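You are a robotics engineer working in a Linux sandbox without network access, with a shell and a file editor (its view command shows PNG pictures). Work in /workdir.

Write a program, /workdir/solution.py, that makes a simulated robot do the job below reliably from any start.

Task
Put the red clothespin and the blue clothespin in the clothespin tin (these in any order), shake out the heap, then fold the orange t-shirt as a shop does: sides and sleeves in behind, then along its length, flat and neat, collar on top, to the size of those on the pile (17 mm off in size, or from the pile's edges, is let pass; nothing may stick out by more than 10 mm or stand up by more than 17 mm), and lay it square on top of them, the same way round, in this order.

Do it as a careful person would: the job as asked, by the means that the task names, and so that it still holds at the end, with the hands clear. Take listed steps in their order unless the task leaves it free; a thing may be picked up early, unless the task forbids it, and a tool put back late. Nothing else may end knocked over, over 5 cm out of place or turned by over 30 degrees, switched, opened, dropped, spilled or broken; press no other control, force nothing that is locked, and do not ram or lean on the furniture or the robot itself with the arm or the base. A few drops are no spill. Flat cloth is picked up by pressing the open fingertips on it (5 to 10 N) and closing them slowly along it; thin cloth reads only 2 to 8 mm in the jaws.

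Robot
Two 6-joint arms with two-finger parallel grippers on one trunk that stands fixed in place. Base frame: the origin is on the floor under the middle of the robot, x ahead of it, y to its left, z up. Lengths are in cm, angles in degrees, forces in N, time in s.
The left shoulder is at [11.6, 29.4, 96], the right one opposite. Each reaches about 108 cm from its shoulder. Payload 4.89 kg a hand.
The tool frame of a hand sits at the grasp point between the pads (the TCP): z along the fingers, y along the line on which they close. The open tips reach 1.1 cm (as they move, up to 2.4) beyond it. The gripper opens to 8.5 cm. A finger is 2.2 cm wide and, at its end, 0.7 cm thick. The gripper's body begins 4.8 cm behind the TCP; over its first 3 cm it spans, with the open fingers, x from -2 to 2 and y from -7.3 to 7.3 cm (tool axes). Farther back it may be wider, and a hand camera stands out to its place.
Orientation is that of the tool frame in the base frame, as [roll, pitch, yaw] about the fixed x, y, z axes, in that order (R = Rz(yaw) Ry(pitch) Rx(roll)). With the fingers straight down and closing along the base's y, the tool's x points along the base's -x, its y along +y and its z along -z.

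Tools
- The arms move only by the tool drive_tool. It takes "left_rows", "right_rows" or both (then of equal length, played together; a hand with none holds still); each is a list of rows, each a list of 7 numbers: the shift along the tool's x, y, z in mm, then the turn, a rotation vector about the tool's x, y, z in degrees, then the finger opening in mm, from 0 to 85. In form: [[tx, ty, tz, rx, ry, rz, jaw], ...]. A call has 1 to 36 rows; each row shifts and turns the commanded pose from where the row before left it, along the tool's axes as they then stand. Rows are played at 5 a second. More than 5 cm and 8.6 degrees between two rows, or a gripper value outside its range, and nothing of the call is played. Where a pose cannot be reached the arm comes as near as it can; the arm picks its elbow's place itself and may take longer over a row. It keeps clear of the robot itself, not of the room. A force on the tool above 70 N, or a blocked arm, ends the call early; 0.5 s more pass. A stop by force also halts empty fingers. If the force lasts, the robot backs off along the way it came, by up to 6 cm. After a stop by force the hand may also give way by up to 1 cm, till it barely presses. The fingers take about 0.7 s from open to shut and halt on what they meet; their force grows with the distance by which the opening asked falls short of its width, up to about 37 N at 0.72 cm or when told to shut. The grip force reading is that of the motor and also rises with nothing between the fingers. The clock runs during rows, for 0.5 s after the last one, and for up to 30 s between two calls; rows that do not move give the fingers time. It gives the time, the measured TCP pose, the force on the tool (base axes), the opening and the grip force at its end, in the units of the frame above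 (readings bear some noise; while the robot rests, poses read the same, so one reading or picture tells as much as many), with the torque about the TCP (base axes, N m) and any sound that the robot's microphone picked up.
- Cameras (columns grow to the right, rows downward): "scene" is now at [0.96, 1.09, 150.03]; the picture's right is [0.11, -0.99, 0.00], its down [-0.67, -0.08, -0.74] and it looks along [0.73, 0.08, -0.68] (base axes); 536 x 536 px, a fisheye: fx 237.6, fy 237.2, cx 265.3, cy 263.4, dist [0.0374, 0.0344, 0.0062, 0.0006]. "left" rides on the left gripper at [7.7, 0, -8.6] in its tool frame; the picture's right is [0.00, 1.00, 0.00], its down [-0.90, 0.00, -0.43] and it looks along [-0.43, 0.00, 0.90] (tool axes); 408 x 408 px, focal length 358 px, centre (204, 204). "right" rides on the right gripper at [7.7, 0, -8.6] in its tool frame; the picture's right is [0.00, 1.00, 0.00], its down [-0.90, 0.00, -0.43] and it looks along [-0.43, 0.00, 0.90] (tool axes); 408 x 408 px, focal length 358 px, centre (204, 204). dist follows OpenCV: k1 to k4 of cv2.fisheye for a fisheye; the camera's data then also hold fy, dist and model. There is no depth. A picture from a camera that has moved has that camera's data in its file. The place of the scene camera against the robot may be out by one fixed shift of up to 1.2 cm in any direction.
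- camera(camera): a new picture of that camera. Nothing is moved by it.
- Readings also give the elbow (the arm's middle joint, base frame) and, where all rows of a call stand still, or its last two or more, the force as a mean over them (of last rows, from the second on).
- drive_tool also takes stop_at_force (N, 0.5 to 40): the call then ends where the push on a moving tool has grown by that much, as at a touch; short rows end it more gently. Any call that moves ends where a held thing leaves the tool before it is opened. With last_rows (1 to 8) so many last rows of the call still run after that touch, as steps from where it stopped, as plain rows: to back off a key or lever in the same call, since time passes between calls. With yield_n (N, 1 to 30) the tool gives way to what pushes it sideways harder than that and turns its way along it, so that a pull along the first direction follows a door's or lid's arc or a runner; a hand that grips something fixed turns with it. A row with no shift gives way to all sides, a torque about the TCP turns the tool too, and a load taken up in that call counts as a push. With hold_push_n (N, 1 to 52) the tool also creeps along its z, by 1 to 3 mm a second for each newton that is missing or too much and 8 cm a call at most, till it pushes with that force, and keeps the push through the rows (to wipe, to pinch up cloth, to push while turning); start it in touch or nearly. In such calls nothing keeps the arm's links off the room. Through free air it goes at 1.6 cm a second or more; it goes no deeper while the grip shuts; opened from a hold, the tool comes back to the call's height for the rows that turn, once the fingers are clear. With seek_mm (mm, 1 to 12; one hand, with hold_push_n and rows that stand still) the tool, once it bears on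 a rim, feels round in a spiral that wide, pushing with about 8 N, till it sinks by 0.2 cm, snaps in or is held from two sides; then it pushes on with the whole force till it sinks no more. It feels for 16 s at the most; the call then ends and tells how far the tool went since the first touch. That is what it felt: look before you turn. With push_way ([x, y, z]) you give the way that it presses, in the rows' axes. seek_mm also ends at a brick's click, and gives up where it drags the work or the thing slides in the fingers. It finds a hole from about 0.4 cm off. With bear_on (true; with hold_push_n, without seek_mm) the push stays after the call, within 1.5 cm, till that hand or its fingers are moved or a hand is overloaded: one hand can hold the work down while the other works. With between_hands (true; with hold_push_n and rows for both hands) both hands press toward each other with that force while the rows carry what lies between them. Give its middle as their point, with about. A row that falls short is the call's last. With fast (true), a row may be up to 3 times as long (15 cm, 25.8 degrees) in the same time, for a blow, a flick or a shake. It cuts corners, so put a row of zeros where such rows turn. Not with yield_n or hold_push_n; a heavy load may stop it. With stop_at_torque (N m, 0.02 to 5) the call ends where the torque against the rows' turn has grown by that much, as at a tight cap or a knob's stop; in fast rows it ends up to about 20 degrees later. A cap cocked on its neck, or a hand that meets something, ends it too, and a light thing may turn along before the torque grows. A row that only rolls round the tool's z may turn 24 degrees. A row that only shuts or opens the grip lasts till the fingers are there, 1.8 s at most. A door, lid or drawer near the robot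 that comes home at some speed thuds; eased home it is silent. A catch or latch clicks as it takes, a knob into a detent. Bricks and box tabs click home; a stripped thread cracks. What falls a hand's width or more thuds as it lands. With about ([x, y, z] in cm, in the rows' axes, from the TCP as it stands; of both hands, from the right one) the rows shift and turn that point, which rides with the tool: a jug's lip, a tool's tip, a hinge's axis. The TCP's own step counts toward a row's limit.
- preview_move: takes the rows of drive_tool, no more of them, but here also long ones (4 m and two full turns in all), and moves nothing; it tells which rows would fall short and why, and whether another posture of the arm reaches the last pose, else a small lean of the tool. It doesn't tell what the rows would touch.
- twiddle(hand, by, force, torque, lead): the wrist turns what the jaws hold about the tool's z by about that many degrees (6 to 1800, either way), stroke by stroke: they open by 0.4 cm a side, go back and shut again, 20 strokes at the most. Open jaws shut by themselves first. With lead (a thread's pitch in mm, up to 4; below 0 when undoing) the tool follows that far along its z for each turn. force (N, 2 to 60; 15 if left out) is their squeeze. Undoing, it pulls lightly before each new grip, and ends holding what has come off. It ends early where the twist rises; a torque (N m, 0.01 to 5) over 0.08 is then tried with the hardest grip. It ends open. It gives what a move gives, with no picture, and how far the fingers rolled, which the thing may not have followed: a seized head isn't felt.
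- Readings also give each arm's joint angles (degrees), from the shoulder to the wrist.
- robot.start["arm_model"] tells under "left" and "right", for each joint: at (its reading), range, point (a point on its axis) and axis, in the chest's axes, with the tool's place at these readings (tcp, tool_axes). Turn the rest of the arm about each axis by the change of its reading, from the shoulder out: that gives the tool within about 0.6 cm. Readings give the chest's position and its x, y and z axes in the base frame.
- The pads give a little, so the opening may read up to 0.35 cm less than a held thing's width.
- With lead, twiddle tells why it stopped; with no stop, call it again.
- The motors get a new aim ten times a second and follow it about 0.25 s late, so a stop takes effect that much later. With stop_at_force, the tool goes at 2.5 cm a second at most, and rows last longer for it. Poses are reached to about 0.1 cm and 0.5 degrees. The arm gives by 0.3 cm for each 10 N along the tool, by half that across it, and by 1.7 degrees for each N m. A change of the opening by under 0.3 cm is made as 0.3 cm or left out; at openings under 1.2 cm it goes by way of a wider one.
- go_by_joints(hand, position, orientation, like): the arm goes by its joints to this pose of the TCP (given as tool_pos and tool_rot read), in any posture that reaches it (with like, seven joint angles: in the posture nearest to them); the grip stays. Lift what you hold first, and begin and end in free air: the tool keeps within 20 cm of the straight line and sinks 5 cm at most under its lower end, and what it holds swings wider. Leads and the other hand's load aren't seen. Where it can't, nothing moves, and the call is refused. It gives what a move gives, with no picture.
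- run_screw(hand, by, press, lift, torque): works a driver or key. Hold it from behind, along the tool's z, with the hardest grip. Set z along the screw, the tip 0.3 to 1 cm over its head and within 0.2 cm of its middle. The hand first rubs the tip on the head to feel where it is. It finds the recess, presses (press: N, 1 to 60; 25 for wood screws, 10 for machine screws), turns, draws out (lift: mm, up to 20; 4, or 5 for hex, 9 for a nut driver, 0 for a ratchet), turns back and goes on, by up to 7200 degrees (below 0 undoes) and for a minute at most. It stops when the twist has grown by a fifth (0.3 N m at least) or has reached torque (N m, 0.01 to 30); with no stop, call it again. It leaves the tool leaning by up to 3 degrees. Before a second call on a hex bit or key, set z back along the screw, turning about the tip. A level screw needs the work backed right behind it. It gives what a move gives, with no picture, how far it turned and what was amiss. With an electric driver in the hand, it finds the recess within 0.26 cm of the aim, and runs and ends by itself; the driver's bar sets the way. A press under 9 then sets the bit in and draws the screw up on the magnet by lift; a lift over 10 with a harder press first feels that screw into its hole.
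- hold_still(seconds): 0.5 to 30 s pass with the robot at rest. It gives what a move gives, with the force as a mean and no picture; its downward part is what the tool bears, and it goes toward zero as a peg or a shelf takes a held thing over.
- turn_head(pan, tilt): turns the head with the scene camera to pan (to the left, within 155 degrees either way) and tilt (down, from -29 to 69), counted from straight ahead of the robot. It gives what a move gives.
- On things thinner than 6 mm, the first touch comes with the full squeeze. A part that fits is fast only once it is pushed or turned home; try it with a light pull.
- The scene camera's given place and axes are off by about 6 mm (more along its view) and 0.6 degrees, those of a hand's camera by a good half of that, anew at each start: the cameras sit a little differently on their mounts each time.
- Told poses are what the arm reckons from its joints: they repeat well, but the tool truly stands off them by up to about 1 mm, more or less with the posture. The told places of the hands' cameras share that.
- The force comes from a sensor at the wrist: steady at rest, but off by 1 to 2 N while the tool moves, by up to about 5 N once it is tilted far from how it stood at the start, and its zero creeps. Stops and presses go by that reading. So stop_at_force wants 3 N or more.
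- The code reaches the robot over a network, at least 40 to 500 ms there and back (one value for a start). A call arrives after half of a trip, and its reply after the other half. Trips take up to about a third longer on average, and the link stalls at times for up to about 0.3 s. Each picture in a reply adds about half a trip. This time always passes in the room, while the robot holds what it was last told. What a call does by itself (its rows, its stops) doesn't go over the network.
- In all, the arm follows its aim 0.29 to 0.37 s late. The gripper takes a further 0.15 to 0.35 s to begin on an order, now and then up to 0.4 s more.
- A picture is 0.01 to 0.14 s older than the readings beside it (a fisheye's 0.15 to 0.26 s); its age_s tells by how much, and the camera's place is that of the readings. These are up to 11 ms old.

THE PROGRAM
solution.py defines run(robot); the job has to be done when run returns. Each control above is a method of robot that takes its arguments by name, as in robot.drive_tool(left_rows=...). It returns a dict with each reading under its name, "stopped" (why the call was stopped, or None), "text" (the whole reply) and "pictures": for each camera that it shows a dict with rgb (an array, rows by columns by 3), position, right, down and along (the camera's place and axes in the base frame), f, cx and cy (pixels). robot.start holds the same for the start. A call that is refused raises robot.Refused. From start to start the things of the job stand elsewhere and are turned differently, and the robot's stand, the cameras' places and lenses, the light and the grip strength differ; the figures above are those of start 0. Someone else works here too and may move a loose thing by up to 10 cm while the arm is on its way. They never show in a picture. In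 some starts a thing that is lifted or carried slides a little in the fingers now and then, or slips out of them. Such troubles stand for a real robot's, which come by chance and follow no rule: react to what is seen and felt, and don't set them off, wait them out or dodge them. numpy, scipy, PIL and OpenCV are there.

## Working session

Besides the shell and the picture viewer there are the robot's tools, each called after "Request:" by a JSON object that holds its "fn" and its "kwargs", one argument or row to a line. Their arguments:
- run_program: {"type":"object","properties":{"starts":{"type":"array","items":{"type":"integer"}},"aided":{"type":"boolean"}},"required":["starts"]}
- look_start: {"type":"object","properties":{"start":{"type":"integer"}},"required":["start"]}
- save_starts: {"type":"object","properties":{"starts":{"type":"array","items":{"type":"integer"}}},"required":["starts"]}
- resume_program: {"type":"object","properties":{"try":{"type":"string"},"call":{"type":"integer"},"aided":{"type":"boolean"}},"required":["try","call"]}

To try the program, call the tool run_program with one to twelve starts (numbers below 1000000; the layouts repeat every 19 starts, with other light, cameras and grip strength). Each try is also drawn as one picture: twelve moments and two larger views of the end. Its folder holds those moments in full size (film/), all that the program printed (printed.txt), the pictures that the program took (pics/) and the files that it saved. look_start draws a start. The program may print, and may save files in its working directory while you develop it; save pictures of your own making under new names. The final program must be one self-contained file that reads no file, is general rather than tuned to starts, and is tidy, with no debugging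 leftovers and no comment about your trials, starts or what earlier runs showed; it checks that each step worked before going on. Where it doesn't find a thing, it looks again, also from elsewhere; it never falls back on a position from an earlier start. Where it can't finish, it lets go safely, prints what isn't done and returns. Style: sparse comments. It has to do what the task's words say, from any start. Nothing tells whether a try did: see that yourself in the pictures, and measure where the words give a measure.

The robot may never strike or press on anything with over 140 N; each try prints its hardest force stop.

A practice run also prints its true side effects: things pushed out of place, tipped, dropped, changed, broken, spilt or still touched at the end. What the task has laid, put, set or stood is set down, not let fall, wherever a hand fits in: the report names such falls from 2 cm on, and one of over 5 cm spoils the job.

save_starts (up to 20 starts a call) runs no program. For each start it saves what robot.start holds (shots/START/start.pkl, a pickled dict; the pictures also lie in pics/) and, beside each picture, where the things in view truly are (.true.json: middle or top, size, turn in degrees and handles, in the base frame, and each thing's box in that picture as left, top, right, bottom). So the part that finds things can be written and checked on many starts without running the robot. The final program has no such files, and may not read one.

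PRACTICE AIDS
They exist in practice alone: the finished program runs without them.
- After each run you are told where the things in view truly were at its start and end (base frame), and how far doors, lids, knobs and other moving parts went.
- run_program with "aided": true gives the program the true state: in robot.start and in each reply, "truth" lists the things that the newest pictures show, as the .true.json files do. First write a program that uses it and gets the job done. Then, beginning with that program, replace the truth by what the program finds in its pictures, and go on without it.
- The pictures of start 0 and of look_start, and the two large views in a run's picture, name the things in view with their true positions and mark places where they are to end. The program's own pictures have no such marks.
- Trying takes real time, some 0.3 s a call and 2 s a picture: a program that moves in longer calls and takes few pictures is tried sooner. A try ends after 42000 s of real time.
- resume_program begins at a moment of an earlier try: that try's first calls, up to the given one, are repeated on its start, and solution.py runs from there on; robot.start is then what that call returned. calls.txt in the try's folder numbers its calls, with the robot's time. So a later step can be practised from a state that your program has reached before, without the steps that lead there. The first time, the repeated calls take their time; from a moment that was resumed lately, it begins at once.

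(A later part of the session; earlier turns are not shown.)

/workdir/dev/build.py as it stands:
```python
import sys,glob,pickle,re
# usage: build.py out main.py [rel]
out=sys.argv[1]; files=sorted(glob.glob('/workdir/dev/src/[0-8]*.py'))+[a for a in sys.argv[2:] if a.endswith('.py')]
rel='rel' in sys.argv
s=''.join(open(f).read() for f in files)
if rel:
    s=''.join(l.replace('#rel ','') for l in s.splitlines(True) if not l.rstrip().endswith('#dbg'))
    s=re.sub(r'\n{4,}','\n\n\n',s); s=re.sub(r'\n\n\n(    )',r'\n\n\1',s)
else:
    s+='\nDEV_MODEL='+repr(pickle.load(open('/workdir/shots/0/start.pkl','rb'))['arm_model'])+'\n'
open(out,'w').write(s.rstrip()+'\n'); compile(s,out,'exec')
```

```bash
cd /workdir/dev; cat free.py; cat /tmp/free_more.py; cat sim.py
```

```text
# free-hand trials of the last steps in the stand-in: free.py "call;call;..." seeds bend
import sys,os
os.environ['OMP_NUM_THREADS']=os.environ['OPENBLAS_NUM_THREADS']='1'
sys.path.insert(0,'/workdir/dev')
from world import *
from multiprocessing import Pool
X0=65.
def pose(u,v,z,pitch=0,across=True,splay=0):
    """tips pitch toward +x; across: jaws close along y"""
    R=S.turn([0,-1,0],pitch)@S.turn([1,0,0],-np.sign(v)*splay)@S.fingers_down(0 if across else 90)
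    return np.array([X0+u,v,74+z]),R
class F:
    def __init__(s,seed,bend):
        P=np.load('/tmp/strip%d.npy'%seed)+[X0,0,0]; s.w=w=World(seed,state=P,bend=bend,pins_done=True); w.tin=np.array([90,50.]); w.pile=(np.array([90.,-45]),-90); w.boxes(); w.awake=30; s.ims=[]; s.L=P[:,0].max()-X0
        s.par=None; s.jaw=22
        for _ in range(30): w.tick(w.cmd)
    def cmd(s,p,jump=False):
        w=s.w
        for h,sg in(('left',1),('right',-1)):
            t,R=pose(p[0],sg*p[1],p[2],p[3],s.across,p[4]); w.cmd[h]=[t-2.4*R[:,2],R,s.jaw]
            if jump: w.act[h]=[w.cmd[h][0].copy(),R.copy(),s.jaw]; w.free[h]=w.cmd[h][0].copy(); w.mid[h]=w.cmd[h][0].copy()
        w.tick(w.cmd)
    def go(s,*ps,speed=15):
        for p in ps:
            p=np.r_[p,s.par[len(p):]]; n=int(max(np.linalg.norm((p-s.par)[:3])/speed,abs(p[3]-s.par[3])/43*min(1,15/speed))/.02)+1
            for k in range(1,n+1): s.cmd(s.par+(p-s.par)*k/n)
            s.par=p
    def wait(s,n=20):
        for _ in range(n): s.cmd(s.par)
    def pinch(s,u,v,pitch=0,across=True,jaw=22,splay=0,base=0,follow=(0,0)):
        s.across=across; s.jaw=jaw; R=pose(0,1,0,pitch,across,splay)[1]
        s.par=np.array([u,v,base+1.1*abs(R[2,0])+abs(R[2,1])*(jaw/20+.7),pitch,splay]); s.cmd(s.par,True); s.wait(3); s.jaw=0
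        s.go(s.par+[*follow,-abs(R[2,1])*jaw/20,0,0],speed=5); s.wait(25)
    def release(s,run=3,out=0,jaw=18):
        s.wait(); s.jaw=jaw; s.wait(); s.go(s.par+[run,out,.3,0,0]); s.wait(30); s.par=s.par+[0,15,30,0,0]; s.cmd(s.par,True)
    def snap(s,side=False):
        c=s.w.c.pos.mean(0); s.ims.append(s.w.view(eye=c+([-14,-34,16] if side else [-8,-3,42]),at=c,size=260,f=1.15))
    def size(s):
        P=s.w.c.pos-[X0,0,74]; u0=P[:,0].min(); W=[round(float(np.ptp(P[(P[:,0]>u0+a)&(P[:,0]<u0+a+6),1])),1) for a in(0,6,12,17)]
        g=np.floor(P[:,:2]/1.5).astype(int); top={}
        for k,z in zip(map(tuple,g),P[:,2]): top[k]=max(top.get(k,0),z)
        t=np.array(list(top.values()))
        return 'u %.1f L %.1f W %.1f %s top %.1f+%.1f'%(u0,np.ptp(P[:,0]),np.ptp(P[:,1]),W,np.median(t),t.max()-np.median(t))
def flip(f,u0,u1,v,p0,p1,h,across=True,z0=0,z1=2.2,speed=15,jaw=22,splay=0):
    d=np.sign(u1-u0); f.pinch(u0,v,d*p0,across,jaw,splay,z0)
    A=[S.way(a) for a in(15,35,60,90,120,145,165,180)]
    for i,(c,sn) in enumerate(A):
        sh=(1-c)/2; f.go((u0+sh*(u1-u0),v,1+sh*(z1-1)+h*sn,d*(p0+sh*(-p1-p0))),speed=speed)
        if i==3: f.snap(True)
    f.release(3*d); f.snap()
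def H(f,p0=20,p1=35,h=9,**k): flip(f,f.L-3.8,3.6,7.4,p0,p1,h,**k)
def L(f,p0=20,p1=35,h=9,**k): flip(f,1.3,f.L-4.2,7.4,p0,p1,h,**k)
def hang(f,u,v,p0,p1,d,across,jaw=36,splay=0,follow=(0,0),length=20,sag=0):
    """lift, hang, lay moving in direction d"""
    f.pinch(u,v,p0,across,jaw,splay,0,follow); c=f.w.c.pos.mean(0)[0]-X0; v=f.par[1]
    f.go((f.par[0],v,4),(c,v,length-3,(p0+p1)/2),(c+np.sign(c-u)*5,v,length+7)); f.wait(70); f.snap(True); u=f.par[0]
    f.go(*[(u+d*(1-a)*length,v,2+b*(length-2),(p0+p1)/2+(1-b)*(p1-p0)/2) for a,b in((1,1),(.7,.8),(.3,.45),(.05,.15),(0,0))],speed=12)
    f.release(3*d*(not across),3*across,26); f.snap()
def span(f): u=f.w.c.pos[:,0]-X0; return u.min(),u.max()
def N(f,**k): L(f); f.ims.pop(0); a=f.size(); hang(f,span(f)[0]+1,5,22,-60,1,False,follow=(1,0),**k); return a
def Cs(f,splay=30,**k): H(f); f.ims.pop(0); a=f.size(); hang(f,span(f)[0]+4.5,8.2,30,30,-1,True,splay=splay,follow=(0,-1),length=18,**k); return a
def Ce(f,p=40,**k): H(f); f.ims.pop(0); a=f.size(); hang(f,span(f)[0]+1.8,6,p,p,-1,False,jaw=48,follow=(1.5,0),length=18,**k); return a
def C(f,p=40,**k): L(f); f.ims.pop(0); a=f.size(); hang(f,span(f)[1]-2,6,-p,60,-1,False,jaw=52,follow=(-1.5,0),length=18,**k); return a
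exec(open('/tmp/free_more.py').read()) if os.path.exists('/tmp/free_more.py') else 0
def one(a):
    call,seed,bend=a; sys.stdout=open(os.devnull,'w'); f=F(seed,bend); r=eval(call); print(call,seed,bend,(r or '')+' => '+f.size(),file=sys.stderr)
    return np.hstack((f.ims+[f.ims[0]*0]*3)[:3])
if __name__=='__main__':
    calls=sys.argv[1].split(';'); cases=eval(sys.argv[2])
    with Pool(2) as p: R=p.map(one,[(c,*k) for c in calls for k in cases],1)
    n=len(cases); cv2.imwrite('/tmp/o.png',np.vstack([np.hstack(R[i:i+n]) for i in range(0,len(R),n)])[...,::-1])
# sim.py exp.py state seeds...   runs experiment(robot,k) in the stand-in on two cores
import sys,os,time,glob,shutil,traceback
os.environ['OMP_NUM_THREADS']=os.environ['OPENBLAS_NUM_THREADS']='1'
sys.path.insert(0,'/workdir/dev'); os.system('python3 /workdir/dev/build.py /workdir/dev/sol.py')
from world import *
from multiprocessing import Pool
src=open('/workdir/dev/sol.py').read()+open(sys.argv[1]).read(); open('/tmp/simsrc.py','w').write(src); OUTD=os.environ.get('OUT','/tmp/m')
def one(k):
    G={}; exec(compile(src,'/tmp/simsrc.py','exec'),G); d=OUTD+'/start%d'%k; shutil.rmtree(d,ignore_errors=True); os.makedirs(d); os.chdir(d); sys.stdout=open('log.txt','w',buffering=1); t=time.time()
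    w=World(k,**eval('dict(%s)'%sys.argv[2])); w.film=bool(os.environ.get('FILM'))
    try: r=G['experiment'](w,k)
    except Exception as e: traceback.print_exc(file=sys.stdout); r='EXC '+repr(e)+' @'+'>'.join(f.name for f in traceback.extract_tb(e.__traceback__)[2:])
    np.save('end.npy',w.c.pos); cv2.imwrite('end.png',w.view(eye=w.c.pos.mean(0)+[-22,-10,42],at=w.c.pos.mean(0),size=400,f=1.0)[...,::-1])
    if w.film and w.frames:
        F=w.frames[::max(1,-(-len(w.frames)//48))]; ims=[cv2.putText(w.view(P,a,size=240,**eval(os.environ.get("VIEW","{}"))),'%.1f'%t,(3,12),0,.4,(255,255,0)) for t,P,a in F]; ims+=[ims[0]*0]*(-len(ims)%8)
        cv2.imwrite('film.png',np.vstack([np.hstack(ims[i:i+8]) for i in range(0,len(ims),8)])[...,::-1])
    print(k,'t%.0f busy%.0f real%.0f grips%d'%(w.t,w.busy,time.time()-t,w.grips),r,str(w.notes)[:300],file=sys.stderr)
with Pool(2) as p: p.map(one,[int(a) for a in sys.argv[3:]],1)cat: /tmp/free_more.py: No such file or directory
```

```bash
cd /workdir/dev; cat cloth.py; sed -n 1,140p world.py
```

```text
import numpy as np,cv2
from scipy.spatial import Delaunay
from jit import jit
HALF=[(0,0),(16,0),(16,24.8),(19.2,22.5),(25.7,30.4),(20.5,34.8),(14.7,38.4),(7.2,42.0),(6.0,43.4),(3.5,42.3),(0,41.9)]
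OUT=np.array(HALF[1:]+[(-x,y) for x,y in HALF[-2:0:-1]],float)
EZ=(0.,0.,1.,0.); ZERO=(0.,0.,0.,0.)
def mesh(h=1.4):
    B=[]
    for a,b in zip(OUT,np.roll(OUT,-1,0)):
        n=max(1,round(np.linalg.norm(b-a)/h)); B+=[a+(b-a)*i/n for i in range(n)]
    C=OUT.astype(np.float32); rng=np.random.default_rng(0)
    I=[(x+(j%2)*h/2,y) for j,y in enumerate(np.arange(0,45,h*.866)) for x in np.arange(-28,28,h)]
    I=[p+rng.normal(0,.1,2) for p in np.array(I) if cv2.pointPolygonTest(C,tuple(p),True)>.65*h]
    P=np.array(B+I); T=Delaunay(P).simplices
    cr=lambda a,b:a[...,0]*b[...,1]-a[...,1]*b[...,0]
    T=np.array([t for t in T if cv2.pointPolygonTest(C,tuple(P[t].mean(0)),True)>.05])
    flip=cr(P[T[:,1]]-P[T[:,0]],P[T[:,2]]-P[T[:,0]])<0; T[flip]=T[flip][:,::-1]
    ed={}
    for t in T:
        for k in range(3): ed.setdefault(tuple(sorted((t[k],t[(k+1)%3]))),[]).append(t[(k+2)%3])
    E=np.array(list(ed)); E=E[rng.permutation(len(E))]; Q=np.array([[*e,*o] for e,o in ed.items() if len(o)==2]); Q=Q[rng.permutation(len(Q))]
    bd=np.array([len(ed[tuple(e)])==1 for e in E])
    cot=lambda a,b:(a*b).sum(1)/np.abs(cr(a,b))
    x0,x1,x2,x3=[P[Q[:,i]] for i in range(4)]; e0=x1-x0
    c1,c2,c3,c4=cot(e0,x2-x0),cot(e0,x3-x0),cot(-e0,x2-x1),cot(-e0,x3-x1)
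    K=np.stack([c3+c4,c1+c2,-c1-c3,-c2-c4],1)/np.sqrt((np.abs(cr(e0,x2-x0))+np.abs(cr(e0,x3-x0)))/2)[:,None]
    return P,T,E,bd,Q,K,cv2.contourArea(C)/len(P)
@jit
def broad(x,n,T,nt,E,ne,bd,uv,head,nxt,C,cap,reach):
    for i in range(32768): head[i]=-1
    for i in range(n):
        p=x[i]*0.5
        k=(int(X(p))&31)+32*(int(Y(p))&31)+1024*(int(Z(p))&31)
        nxt[i]=head[k]
        head[k]=i
    m=0
    for t in range(nt):
        a=x[T[3*t]]
        b=x[T[3*t+1]]
        c=x[T[3*t+2]]
        lo=(min(a,min(b,c))-reach)*0.5
        hi=(max(a,max(b,c))+reach)*0.5
        g=(a+b+c)*0.33333
        r=sqrt(max(dot(a-g,a-g),max(dot(b-g,b-g),dot(c-g,c-g))))+reach*0.6
        u=(uv[T[3*t]]+uv[T[3*t+1]]+uv[T[3*t+2]])*0.33333
        nr=cross(b-a,c-a)
        nr=nr/sqrt(dot(nr,nr)+1e-9)
        for ix in range(int(X(lo)),int(X(hi))+1):
            for iy in range(int(Y(lo)),int(Y(hi))+1):
                for iz in range(int(Z(lo)),int(Z(hi))+1):
                    i=head[(ix&31)+32*(iy&31)+1024*(iz&31)]
                    while i>=0:
                        d=x[i]-g
                        if dot(d,d)<r*r and abs(dot(d,nr))<reach and dot(uv[i]-u,uv[i]-u)>3.3 and m<cap:
                            C[5*m]=i
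                            C[5*m+1]=T[3*t]
                            C[5*m+2]=T[3*t+1]
                            C[5*m+3]=T[3*t+2]
                            C[5*m+4]=0
                            m+=1
                        i=nxt[i]
    for e in range(ne):
        if bd[e]==1:
            g=(x[E[2*e]]+x[E[2*e+1]])
            u=(uv[E[2*e]]+uv[E[2*e+1]])
            for f in range(ne):
                d=x[E[2*f]]+x[E[2*f+1]]-g
                if dot(d,d)<6.0:
                    d=uv[E[2*f]]+uv[E[2*f+1]]-u
                    if dot(d,d)>18.0 and m<cap:
                        C[5*m]=E[2*e]
                        C[5*m+1]=E[2*e+1]
                        C[5*m+2]=E[2*f]
                        C[5*m+3]=E[2*f+1]
                        C[5*m+4]=1
                        m+=1
    return m
@jit
def narrow(x,C,m,A,Wt,N,lim):
    k=0
    for j in range(m):
        p=x[C[5*j]]
        a=x[C[5*j+1]]
        b=x[C[5*j+2]]
        c=x[C[5*j+3]]
        if C[5*j+4]==0:
            e=b-a
            f=c-a
            d=p-a
        else:
            e=p-a
            f=c-b
            d=p-b
        ee=dot(e,e)
        ef=dot(e,f)
        ff=dot(f,f)
        de=dot(d,e)
        df=dot(d,f)
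        q=1.0/(ee*ff-ef*ef+1e-6)
        s=(ff*de-ef*df)*q
        t=(ee*df-ef*de)*q
        if s<-0.12 or t<-0.12 or s>1.1 or t>1.1: continue
        s=max(s,0.0)
        t=max(t,0.0)
        if C[5*j+4]==0:
            if s+t>1.12: continue
            q=1.0/max(s+t,1.0)
            s=s*q
            t=t*q
            w=vec(1.0,s+t-1.0,-s)
        else:
            w=vec(1.0-s,s,t-1.0)
        d=d-e*s-f*t
        q=sqrt(dot(d,d)+1e-12)
        if q<lim:
            A[k]=5*j
            Wt[k]=w
            N[k]=d/q
            k+=1
    return k
@jit
def sub(x,xp,v,w,n,E,L,ne,Q,K,KS,nq,C,A,Wt,N,m,box,nb,steps,g,damp,th,mu,mut,ks):
    for it in range(steps):
        for i in range(n):
            xp[i]=x[i]
            if w[i]>0.0: v[i]=v[i]*damp-EZ*g
            x[i]+=v[i]
        for e in range(nq):
            i=Q[4*e]
            j=Q[4*e+1]
            k=Q[4*e+2]
            l=Q[4*e+3]
            c=K[e]
            d=((x[i]+v[i]*30.0)*X(c)+(x[j]+v[j]*30.0)*Y(c)+(x[k]+v[k]*30.0)*Z(c)+(x[l]+v[l]*30.0)*W(c))*KS[e]
            x[i]-=d*X(c)*w[i]
            x[j]-=d*Y(c)*w[j]
            x[k]-=d*Z(c)*w[k]
            x[l]-=d*W(c)*w[l]
        for e in range(ne):
            i=E[2*e]
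            j=E[2*e+1]
            a=x[i]
            b=x[j]
            d=a-b
            q=1.0-L[e]/sqrt(dot(d,d)+1e-9)
            d=d*(max(q*ks,q*0.012)+min(q+0.2,0.0)*0.2)*0.5
            x[i]=a-d*w[i]
            x[j]=b+d*w[j]
        for e in range(m):
            o=A[e]
            i=C[o]
            j=C[o+1]
            k=C[o+2]
            l=C[o+3]
            c=Wt[e]
            c3=0.0-X(c)-Y(c)-Z(c)
            d=x[i]*X(c)+x[j]*Y(c)+x[k]*Z(c)+x[l]*c3
            nr=N[e]
            pen=min(th-dot(d,nr),0.03)
            if pen>0.0:
                d=d-(xp[i]*X(c)+xp[j]*Y(c)+xp[k]*Z(c)+xp[l]*c3)
                d=d-nr*dot(d,nr)
                d=(nr*pen-d*min(1.0,mu*pen/sqrt(dot(d,d)+1e-16)))/(X(c*c)*w[i]+Y(c*c)*w[j]+Z(c*c)*w[k]+c3*c3*w[l]+0.2)
                x[i]+=d*X(c)*w[i]
                x[j]+=d*Y(c)*w[j]
                x[k]+=d*Z(c)*w[k]
                x[l]+=d*c3*w[l]
        for k in range(nb):
            c=box[4*k]
            ex=box[4*k+1]
            ey=box[4*k+2]
            hs=box[4*k+3]
            for i in range(n):
                d=x[i]-c
                if Z(d)<0.0 and w[i]>0.0:
                    a=dot(d,ex)
                    b=dot(d,ey)
                    nr=ex*(a-max(min(a,X(hs)),-X(hs)))+ey*(b-max(min(b,Y(hs)),-Y(hs)))+EZ*max(Z(d)+Z(hs),0.0)
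                    q=sqrt(dot(nr,nr)+1e-12)
                    pen=Z(hs)-q
                    if pen>0.0:
                        nr=nr/q
                        d=x[i]-xp[i]
                        d=d-nr*dot(d,nr)
                        x[i]+=nr*pen-d*min(1.0,mut*pen/sqrt(dot(d,d)+1e-16))
        for i in range(n): v[i]=x[i]-xp[i]
    return 0
f4=lambda a:np.ascontiguousarray(np.pad(np.asarray(a,np.float32),((0,0),(0,4-np.shape(a)[1]))))
i4=lambda a:np.ascontiguousarray(a,np.int32)
O=np.array([80.,5,74])
class Cloth:
    dt=1/1600
    def __init__(s,bend=1.5,mu=.5,mut=.8):
        s.uv,T,E,bd,Q,K,area=mesh(); s.T,s.E,s.bd,s.Q,s.K=i4(T),i4(E),i4(bd),i4(Q),f4(K); s.n=len(s.uv)
        s.uv4=f4(s.uv); s.x=f4(s.uv); s.xp=s.x.copy(); s.v=0*s.x; s.w=np.ones(s.n,np.float32)
        s.L=np.linalg.norm(s.uv[E[:,0]]-s.uv[E[:,1]],axis=1).astype(np.float32)
        k=981*bend**3*s.dt**2/area; s.KS=(k/(1+k*31*(K**2).sum(1))).astype(np.float32)
        s.cap=60000; s.head=np.zeros(32768,np.int32); s.nxt=np.zeros(s.n,np.int32); s.C=np.zeros(5*s.cap,np.int32); s.A=np.zeros(s.cap,np.int32); s.Wt=np.zeros((s.cap,4),np.float32); s.N=s.Wt.copy()
        s.mu,s.mut,s.th=mu,mut,.3; s.boxes([])
    def boxes(s,extra):
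        B=[]
        for c,yaw,hx,hy,r in [((93,0,74),0,35,60,1.5)]+extra:
            a=np.radians(yaw); B+=[np.array(c)+[0,0,.15]-O,(np.cos(a),np.sin(a),0),(-np.sin(a),np.cos(a),0),(hx-r+.3,hy-r+.3,r)]
        s.box=f4(B)
    @property
    def pos(s): return s.x[:,:3]+O
    def set(s,P): s.x[:,:3]=P-O; s.v[:]=0
    def step(s,idx=(),target=None):
        """0.01 s; held vertices go to target"""
        s.w[:]=1
        if len(idx): s.w[idx]=0; s.v[idx,:3]=(target-O-s.x[idx,:3])/16
        m=broad(s.x,s.n,s.T,len(s.T),s.E,len(s.E),s.bd,s.uv4,s.head,s.nxt,s.C,s.cap,.85)
        for _ in range(8):
            k=narrow(s.x,s.C,m,s.A,s.Wt,s.N,s.th+.12)
            sub(s.x,s.xp,s.v,s.w,s.n,s.E,s.L,len(s.E),s.Q,s.K,s.KS,len(s.Q),s.C,s.A,s.Wt,s.N,k,s.box,len(s.box)//4,2,981*s.dt**2,1-3.*s.dt,s.th,s.mu,s.mut,.9)
if __name__=='__main__':
    import time
    c=Cloth(); print(c.n,len(c.E)); c.set(np.c_[c.uv[:,1]+60,c.uv[:,0],np.full(c.n,74.3)])
    i=np.where(np.linalg.norm(c.uv-(15,1),axis=1)<2)[0]; p=c.pos[i]; t=time.time()
    for k in range(400): c.step(i,p+np.array([10,0,60])*min(1,k/300))
    print(time.time()-t,c.pos.min(0),c.pos.max(0)); t=time.time()
    for k in range(300): c.step(i,p+np.array([10,0,60-k/300*55]))
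    for k in range(100): c.step()
    print(time.time()-t,c.pos.min(0),c.pos.max(0),np.abs(c.v).max()/c.dt)
"""Offline stand-in for the robot: own cloth model + renderer."""
import sys,pickle,os,numpy as np,cv2
sys.path.insert(0,'/workdir/dev')
from scipy.spatial.transform import Rotation as Rot
from jit import jit
from cloth import Cloth,f4,i4,OUT
import sol as S
cv2.setNumThreads(1)
@jit
def raster(P,T,nt,w,h,zb,tid,bary):
    for t in range(nt):
        a=P[T[3*t]]
        b=P[T[3*t+1]]
        c=P[T[3*t+2]]
        lo=min(a,min(b,c))
        hi=max(a,max(b,c))
        if Z(lo)<=0.0: continue
        e=b-a
        f=c-a
        det=X(e)*Y(f)-Y(e)*X(f)
        if abs(det)<1e-6: continue
        for y in range(max(0,int(Y(lo))+1),min(h,int(Y(hi))+1)):
            for x in range(max(0,int(X(lo))+1),min(w,int(X(hi))+1)):
                dx=x-X(a)
                dy=y-Y(a)
                s=(dx*Y(f)-dy*X(f))/det
                u=(dy*X(e)-dx*Y(e))/det
                if s>=-0.001 and u>=-0.001 and s+u<=1.001:
                    q=vec((1.0-s-u)*Z(a),s*Z(b),u*Z(c))
                    z=X(q)+Y(q)+Z(q)
                    if z>zb[y*w+x]:
                        zb[y*w+x]=z
                        tid[y*w+x]=t
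                        bary[y*w+x]=q/z
    return 0
def shirt_tex(base,front):
    im=np.zeros((460,540,3),np.uint8); im[:]=base; p=lambda a:np.round((np.array(a)+[27,1])*10).astype(np.int32); dk=tuple(int(c*.72) for c in base)
    cv2.polylines(im,[p([(-16,1.7),(16,1.7)])],0,dk,2)
    for s in(1,-1):
        cv2.polylines(im,[p([(16*s,24.8),(14.3*s,31),(14.7*s,38.4)]),p([(17.9*s,23.5),(24.4*s,31.5)])],0,dk,2)
    cv2.ellipse(im,tuple(map(int,p((0,42.5)))),(70,65 if front else 25),0,180,360,dk,2)
    if front:
        cv2.fillPoly(im,[p([(-4,23),(4,23),(4,27.5),(5,28),(-5,28),(-4,27.5)])],(70,55,55))
        for x in(-3,0,3): cv2.polylines(im,[p([(x,30),(x+.4,31),(x-.4,32),(x,33)])],0,(225,215,200),4)
    return im.astype(np.float32)
TEX=[shirt_tex((190,110,50),0),shirt_tex((190,110,50),1),shirt_tex((60,100,150),1)]
def prism(poly,z0,z1):
    n=len(poly); V=np.r_[np.c_[poly,np.full(n,z0)],np.c_[poly,np.full(n,z1)],[[*np.mean(poly,0),z1]]]
    return V,np.array([t for i in range(n) for j in [(i+1)%n] for t in((i,j,n+j),(i,n+j,n+i),(n+i,n+j,2*n))])
def rot2(a): c,s=S.way(a); return np.array([[c,-s],[s,c]])
SQ=np.array([(-1,-1),(1,-1),(1,1),(-1,1)])/2
PILE=np.array([(-8.4,20.6),(8.4,20.6),(9.45,21.6),(9.45,40),(8.6,41),(7.2,41.8),(6,43.4),(3.5,42.3),(0,41.9),(-3.5,42.3),(-6,43.4),(-7.2,41.8),(-8.6,41),(-9.45,40),(-9.45,21.6)])
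CAM=np.array([[0,1,0],[-.902,0,-.432],[-.432,0,.902]]).T
def ext(j): return np.interp(j,[30,45,60,85],[2.4,2.2,1.9,1.1])
class World:
    class Refused(Exception): pass
    def __init__(s,seed,state='heap',miss=0.0,slip=0.0,pins_done=False,**kw):
        s.rng=r=np.random.default_rng(seed); s.seed=seed; s.miss=miss; s.slip=slip
        s.base=pickle.load(open(f'/workdir/shots/{seed%19}/start.pkl','rb'))
        s.arms={h:S.Arm(s.base['arm_model'][h],np.array([0,0,96.])) for h in S.HANDS}
        s.cmd={h:[np.array(s.base[h+'_tool_pos']),Rot.from_euler('xyz',s.base[h+'_tool_rot'],degrees=True).as_matrix(),85.] for h in S.HANDS}
        s.act={h:[v[0].copy(),v[1].copy(),85.] for h,v in s.cmd.items()}; s.free={h:v[0].copy() for h,v in s.cmd.items()}; s.mid={h:v[0].copy() for h,v in s.cmd.items()}
        s.F={h:np.zeros(3) for h in S.HANDS}; s.hold={h:None for h in S.HANDS}; s.t=0; s.busy=0; s.notes=[]; s.grips=0
        s.pile=(np.array([r.uniform(76,89.5),r.uniform(-42,-31)]),r.uniform(-107,-62)); pl=pickle.load(open('/workdir/dev/piles.pkl','rb')).get(seed%19); s.pile=(np.array(pl[0]),pl[1]-90) if pl else s.pile; s.tin=np.array([r.uniform(84,91),r.uniform(39,46)])
        s.pins={c:[np.array([x+r.uniform(-2,2),r.uniform(38,44),74.]),r.uniform(-110,-70)] for c,x in(('red',66),('blue',73.5))}
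        if pins_done:
            for c,d in(('red',-1.25),('blue',1.25)): s.pins[c]=[np.r_[s.tin+[d,0],74.4],-90]
        s.pinned=None; s.skip_pins=pins_done
        s.c=Cloth(**{**dict(bend=r.uniform(1.5,2.1),mu=r.uniform(.4,.6),mut=r.uniform(.7,.95)),**kw}); s.boxes()
        s.awake=0; s.frames=[]; s.film=False
        if isinstance(state,str) and state=='heap': s.heap()
        elif isinstance(state,str):
            uv=s.c.uv; P=np.c_[uv[:,1]-21,uv[:,0]]@rot2(r.uniform(-4,4)).T+[81+r.uniform(-1,1),9+r.uniform(-1,1)]; s.c.set(np.c_[P,np.full(len(P),74.2)])
        else: s.c.set(state)
        g=cv2.GaussianBlur(r.normal(0,1,(700,1200)).astype(np.float32),(0,0),sigmaX=14,sigmaY=2); g2=cv2.GaussianBlur(r.normal(0,1,(700,1200)).astype(np.float32),(0,0),2)
        s.table=(1+.06*g/g.std()+.03*g2/g2.std())[...,None]*np.float32([78,100,82])
        s.cast={c:r.uniform(.94,1.06,3)*r.uniform(.75,1.15) for c in('left','right','scene')}
        s.start=dict(s.reply(),arm_model=s.base['arm_model'],pictures={c:s.picture(c) for c in s.cast})
    def boxes(s): s.c.boxes([(np.r_[s.pile[0],78.45],s.pile[1],9.45,11.2,1.),(np.r_[s.pile[0],74.8],s.pile[1],12,14,.8),(np.r_[s.tin,79],0,5,5,2.5)])
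    def heap(s):
        f='/tmp/heap%d.npy'%(s.seed%40); r=np.random.default_rng(s.seed%40); c=s.c
        if not os.path.exists(f):
            P=np.c_[c.uv-(0,22),np.zeros(c.n)]@Rot.from_euler('z',r.uniform(0,6.3)).as_matrix().T; i=np.array([r.integers(c.n)])
            c.set(P-P[i]+[85,2,125]+r.normal(0,.03,P.shape))
            for k in range(150): c.step(i,np.array([[85,2,125]]))
            for k in range(130): c.step(i,np.array([[85+2*np.sin(k/12),2+2*np.sin(k/17),125-k/3]]))
            for k in range(80): c.step()
            np.save(f,c.pos)
        P=np.load(f); P[:,:2]=(P[:,:2]-P[:,:2].mean(0))@rot2(s.rng.uniform(0,360)).T+[85.5,2.5]; c.set(P)
    def note(s,t):
        s.notes.append(t); print('  !!',t)
    def reply(s,stopped=None,text=''):
        d={'stopped':stopped,'text':text,'t':round(s.t,1),'chest position':[0,0,96.]}
        for h,(p,R,j) in s.act.items():
            d.update({h+'_tool_pos':p.round(2).tolist(),h+'_tool_rot':Rot.from_matrix(R).as_euler('xyz',degrees=True).round(2).tolist(),h+'_contact_force':(s.F[h]+s.rng.normal(0,.3,3)).round(1).tolist(),h+'_grip_width':round(j/10,2),h+'_finger_force':30. if s.cmd[h][2]<j-.5 or j<.1 else 0.})
        return d
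    def floor(s,xy):
        l=np.abs(rot2(s.pile[1]).T@(xy-s.pile[0])); z=78.45 if l[0]<9.5 and l[1]<11.5 else 74.8 if l[0]<12 and l[1]<14 else 74.4 if np.linalg.norm(xy-s.tin)<5.5 else 74 if xy[0]>58 else 0
        return z
    def grab(s,h):
        p,R,j=s.act[h]; tip=p+R[:,2]*ext(j)
        for c,(q,a) in s.pins.items():
            l=(q-tip)@R
            if abs(l[0])<3 and abs(l[1])<j/20 and abs(l[2])<1.2 and abs(S.wrap(a-S.heading(R[:,0]),180))<25: return dict(pin=c,w=15.5,l=l*[1,0,1])
        L=(s.c.pos-tip)@R; flat=abs(R[2,1])<.5
        if flat: i=np.where((np.abs(L[:,0])<1.25)&(np.abs(L[:,1])<j/20+.35)&(L[:,2]<.7+1.2*abs(R[2,0]))&(L[:,2]>-7))[0]
        else: i=np.where((np.abs(L[:,0])<1.25)&(np.abs(L[:,1])<j/20)&(L[:,2]<0)&(L[:,2]>-5))[0]
        o=s.hold[S.OTHER[h]]
        if o and 'i' in o: i=np.setdiff1d(i,o['i'])
        if not len(i): return dict(w=0)
        s.grips+=1; cl=[]
        for u in s.c.uv[i]:
            if all(np.linalg.norm(u-v)>5 for v in cl): cl.append(u)
        print('GRAB',h,[u.round().astype(int).tolist() for u in cl])
        if s.rng.random()<s.miss: print('  (missed)'); return dict(w=0)
        a=L[i]; b=a.copy()
        if flat:
            up=np.minimum(s.c.pos[i,2]-s.c.pos[i,2].min(),3)*.4; sg=np.clip(a[:,1]/.5,-1,1)
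            b[:,1]=sg*(.18+up); b[:,2]=-(j/20+.35-np.abs(a[:,1]))*.9-up-.1
            w=np.clip(len(i)*.6,1.2,12)
            if j<32 and os.environ.get('GENTLE'):
                k=np.abs(a[:,1])<max(.9,np.abs(a[:,1]).min()+.01); i=i[k]; a=a[k]; b=a*[1,.85,1]+[0,0,-.2]
        else:
            y=a[:,1]-np.polyval(np.polyfit(a[:,2],a[:,1],1),a[:,2]) if len(i)>3 else a[:,1]*0
            b[:,1]=y*.9; w=np.clip(np.ptp(y)*6,1.2,20)
        return dict(i=i,a=a,b=b,j=j,w=w,u=0,flat=flat)
    def tick(s,aim):
        """0.02 s"""
        s.t+=.02; idx=[];tg=[]
        for h,(p,R,j) in aim.items():
            A=s.act[h]; s.mid[h]+=(p-s.mid[h])*.25; s.free[h]+=(s.mid[h]-s.free[h])*.25
            if np.abs(A[1]-R).max()>1e-5: U,_,V=np.linalg.svd(A[1]+(R-A[1])*.16); A[1]=U@V
            H=s.hold[h]
            if j<A[2]-2 and H is None and j<A[2]*.8 and (j<16 or s.F[h][2]>1): H=s.hold[h]=s.grab(h)
            A[2]=max(A[2]+np.clip(j-A[2],-2,2.4),H['w'] if H else 0)
            tip=s.free[h]+A[1][:,2]*ext(A[2]); low=tip[2]-1.1*abs(A[1][2,0])-abs(A[1][2,1])*(A[2]/20+.7)
            l=np.abs(rot2(s.pile[1]).T@(tip[:2]-s.pile[0])); dep=min(13.1-l[0],15.1-l[1]); prev=s.__dict__.setdefault('prev',{}).get(h,tip); s.prev[h]=tip
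            if low<74.6 and prev[2]<74.9 and 0<dep<.9 and (tip-prev)[:2]@(s.pile[0]-tip[:2])>0:
                d=(tip-prev)[:2]
                if np.linalg.norm(s.c.pos.mean(0)[:2]-s.pile[0])<6: s.c.x[:,:2]+=d.astype(np.float32)
```

```bash
cd /workdir; ls runs; ls runs/008* | head -60; cat /tmp/ps.py
```

```text
002_start2
003_start0
004_start0
004_start1
004_start10
004_start11
004_start2
004_start3
004_start4
004_start5
004_start6
004_start7
004_start8
004_start9
005_start0
005_start1
005_start10
005_start11
005_start2
005_start3
005_start4
005_start5
005_start6
005_start7
005_start8
005_start9
006_start5
007_start2
008_start0
008_start1
008_start10
008_start11
008_start2
008_start3
008_start4
008_start5
008_start6
008_start7
008_start8
008_start9
runs/008_start0:
calls.txt
film
film.png
log.txt
pics
printed.txt
shot_000_left.pkl
shot_001_right.pkl
shot_002_left.pkl
shot_003_right.pkl
shot_004_left.pkl
shot_005_right.pkl
shot_006_left.pkl
shot_007_right.pkl
shot_008_left.pkl
shot_009_right.pkl
shot_010_scene.pkl
shot_011_left.pkl
shot_012_right.pkl
shot_013_left.pkl
shot_014_right.pkl
solution.py
top_002.png
top_004.png
top_006.png
top_008.png
top_010.png
top_013.png

runs/008_start1:
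calls.txt
film
film.png
log.txt
pics
printed.txt
shot_000_left.pkl
shot_001_right.pkl
shot_002_left.pkl
shot_003_right.pkl
shot_004_left.pkl
shot_005_right.pkl
shot_006_scene.pkl
shot_007_left.pkl
shot_008_right.pkl
shot_009_left.pkl
shot_010_right.pkl
shot_011_scene.pkl
shot_012_left.pkl
shot_013_right.pkl
shot_014_scene.pkl
shot_015_left.pkl
shot_016_right.pkl
shot_017_left.pkl
shot_018_right.pkl
shot_019_left.pkl
shot_020_right.pkl
shot_021_left.pkl
shot_022_right.pkl
import re,glob,sys
pat=re.compile(r"\[([\d.]+)\|(\d+)\]\s+(drive\d+|jaws.*?\]) (\{.*?\})? ?(left|right) (\[.*?\]) (\[.*?\]) F (\[.*?\]) w ([\d.]+) ([\d.]+)")
for f in sorted(glob.glob(sys.argv[1])):
    ev=[]
    for l in open(f):
        m=pat.match(l)
        if m: ev.append((float(m[1]),int(m[2]),m[3],m[5],eval(m[6]),eval(m[7]),eval(m[8]),float(m[9]),float(m[10])))
    out=[]
    for i,e in enumerate(ev):
        same=[x for x in ev[:i] if x[3]==e[3]]
        if same and same[-1][7]>1.5 and e[7]<1.3 and e[4][2]<77:
            nxt=[]
            for x in ev[i+1:]:
                if x[3]==e[3]:
                    if x[7]>1.3: break
                    nxt.append("%.2f/%.0f"%(x[7],x[8]))
            print(f.split('/')[1][-7:],e[3][0],"dt%.1f r%d z%.2f F%.0f>%.0f w0 %.1f |"%(e[0]-same[-1][0],e[1]-same[-1][1],e[4][2]-74,same[-1][6][2],e[6][2],same[-1][7]),"%.2f/%.0f"%(e[7],e[8]),' '.join(nxt[:4]))
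```

```bash
cd /workdir; ls runs/008_start1 runs/008_start1/film runs/008_start1/pics | tr '\n' ' '; cat runs/008_start1/printed.txt | head -40; cat shots/1/pics/*scene*.true.json | head -120
```

```text
runs/008_start1: calls.txt film film.png log.txt pics printed.txt shot_000_left.pkl shot_001_right.pkl shot_002_left.pkl shot_003_right.pkl shot_004_left.pkl shot_005_right.pkl shot_006_scene.pkl shot_007_left.pkl shot_008_right.pkl shot_009_left.pkl shot_010_right.pkl shot_011_scene.pkl shot_012_left.pkl shot_013_right.pkl shot_014_scene.pkl shot_015_left.pkl shot_016_right.pkl shot_017_left.pkl shot_018_right.pkl shot_019_left.pkl shot_020_right.pkl shot_021_left.pkl shot_022_right.pkl shot_023_left.pkl shot_024_right.pkl shot_025_left.pkl shot_026_right.pkl shot_027_left.pkl shot_028_right.pkl shot_029_right.pkl shot_030_right.pkl shot_031_right.pkl shot_032_left.pkl shot_033_right.pkl shot_034_left.pkl shot_035_right.pkl shot_036_scene.pkl shot_037_left.pkl shot_038_right.pkl shot_039_left.pkl shot_040_right.pkl shot_041_right.pkl shot_042_right.pkl shot_043_right.pkl shot_044_right.pkl solution.py top_002.png top_004.png top_006.png top_009.png top_011.png top_014.png top_017.png top_021.png top_025.png top_029.png top_043.png top_045.png  runs/008_start1/film: 00_0s.png 01_22s.png 02_52s.png 03_71s.png 04_86s.png 05_115s.png 06_142s.png 07_175s.png 08_204s.png 09_244s.png 10_306s.png 11_351s.png  runs/008_start1/pics: 000_left.json 000_left.png 000_right.json 000_right.png 000_scene.json 000_scene.png 002_left.json 002_left.png 003_right.json 003_right.png 016_left.json 016_left.png 017_right.json 017_right.png 030_left.json 030_left.png 031_right.json 031_right.png 041_scene.json 041_scene.png 046_left.json 046_left.png 047_right.json 047_right.png 070_left.json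 070_left.png 071_right.json 071_right.png 080_scene.json 080_scene.png 084_left.json 084_left.png 085_right.json 085_right.png 094_scene.json 094_scene.png 100_left.json 100_left.png 101_right.json 101_right.png 107_left.json 107_left.png 108_right.json 108_right.png 111_left.json 111_left.png 112_right.json 112_right.png 122_left.json 122_left.png 123_right.json 123_right.png 126_left.json 126_left.png 127_right.json 127_right.png 133_left.json 133_left.png 134_right.json 134_right.png 138_left.json 138_left.png 139_right.json 139_right.png 141_right.json 141_right.png 143_right.json 143_right.png 151_right.json 151_right.png 155_left.json 155_left.png 156_right.json 156_right.png 158_left.json 158_left.png 159_right.json 159_right.png 161_scene.json 161_scene.png 162_left.json 162_left.png 163_right.json 163_right.png 165_left.json 165_left.png 166_right.json 166_right.png 169_right.json 169_right.png 171_right.json 171_right.png 179_right.json 179_right.png 181_right.json 181_right.png {"time_s": 0.0, "things": [{"name": "red clothespin", "centre": [65.2, 38.8, 74.7], "size": [7.4, 1.8, 1.5], "yaw": -89.0, "tilt": 0, "foot_top_z": [74.0, 75.5], "box": [198, 206, 215, 213]}, {"name": "blue clothespin", "centre": [73.3, 38.9, 74.7], "size": [7.4, 1.8, 1.5], "yaw": -107.0, "tilt": 0, "foot_top_z": [74.0, 75.5], "box": [204, 192, 219, 201]}, {"name": "orange t-shirt", "centre": [85.8, 0.4, 76.8], "corners": [[85.6, -11.6, 75.2], [95.4, 6.3, 75.1], [82.1, 12.4, 74.7], [77.9, -5.6, 77.8]], "top_z": 81.3, "own_corners": [[88.5, -5.6, 74.2], [93.3, 2.2, 74.2], [93.5, 6.3, 74.1], [82.3, -8.2, 74.1]], "lies_open": 0.2, "neck": [81.1, 9.5, 74.2], "box": [272, 169, 325, 202]}]}
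```

View /workdir/runs/008_start1/film.png

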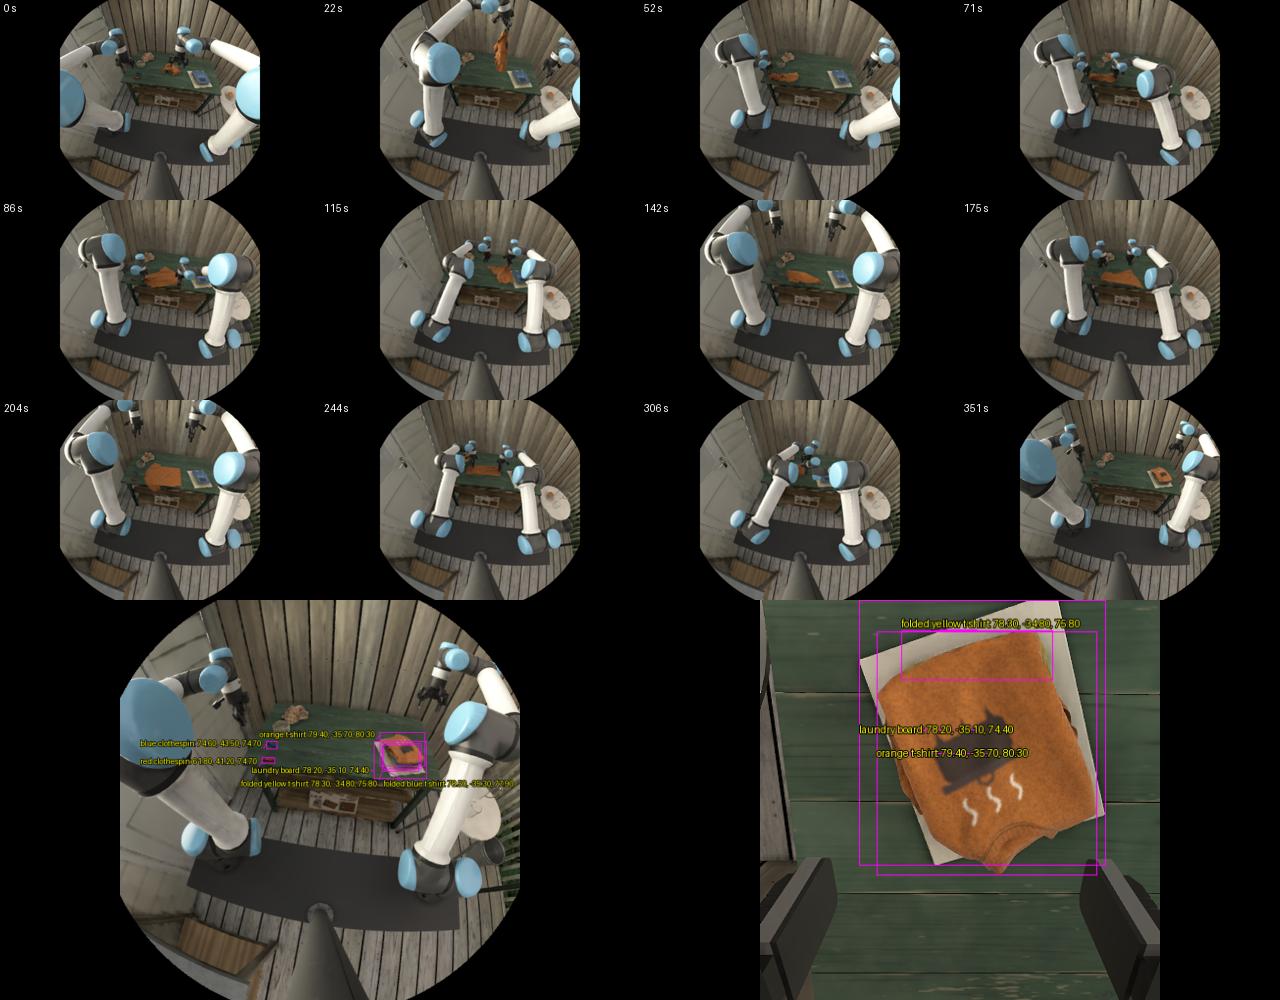

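```bash
cd /workdir; for s in 1 5 9; do ls runs/008_start$s/pics/*.png | tail -24 | xargs -n1 basename | tr '\n' ' '; echo; done; cat dev/sheet2.py; F=""; for s in 1 5 9; do F="$F $(ls runs/008_start$s/pics/*.png | tail -22 | awk 'NR==1||NR==3||NR==5||NR==14||NR==15||NR==19')"; done; python3 dev/sheet2.py 6 0.8 $F
```

```text
122_left.png 123_right.png 126_left.png 127_right.png 133_left.png 134_right.png 138_left.png 139_right.png 141_right.png 143_right.png 151_right.png 155_left.png 156_right.png 158_left.png 159_right.png 161_scene.png 162_left.png 163_right.png 165_left.png 166_right.png 169_right.png 171_right.png 179_right.png 181_right.png 
114_left.png 115_right.png 118_left.png 119_right.png 125_left.png 126_right.png 131_left.png 132_right.png 134_right.png 136_right.png 144_right.png 148_left.png 149_right.png 151_left.png 152_right.png 154_scene.png 155_left.png 156_right.png 158_left.png 159_right.png 162_right.png 164_right.png 172_right.png 174_right.png 
130_left.png 131_right.png 135_left.png 136_right.png 142_left.png 143_right.png 148_left.png 149_right.png 151_right.png 153_right.png 161_right.png 164_left.png 165_right.png 168_left.png 169_right.png 171_scene.png 172_left.png 173_right.png 175_left.png 176_right.png 179_right.png 181_right.png 189_right.png 191_right.png 
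import sys,glob,cv2,numpy as np
# sheet2.py cols scale files...
cols,scale=int(sys.argv[1]),float(sys.argv[2]); ims=[]
for f in sys.argv[3:]:
    im=cv2.imread(f)
    if im is None: continue
    im=cv2.resize(im,None,fx=scale,fy=scale,interpolation=cv2.INTER_AREA); cv2.putText(im,f.split('start')[-1].replace('top_','')[:-4],(3,13),0,0.45,(0,255,255),1); ims.append(im)
H=max(i.shape[0] for i in ims);W=max(i.shape[1] for i in ims); ims=[np.pad(i,((0,H-i.shape[0]),(0,W-i.shape[1]),(0,0))) for i in ims]; ims+=[ims[0]*0]*(-len(ims)%cols)
cv2.imwrite('/tmp/o.png',np.vstack([np.hstack(ims[i:i+cols]) for i in range(0,len(ims),cols)]))
```

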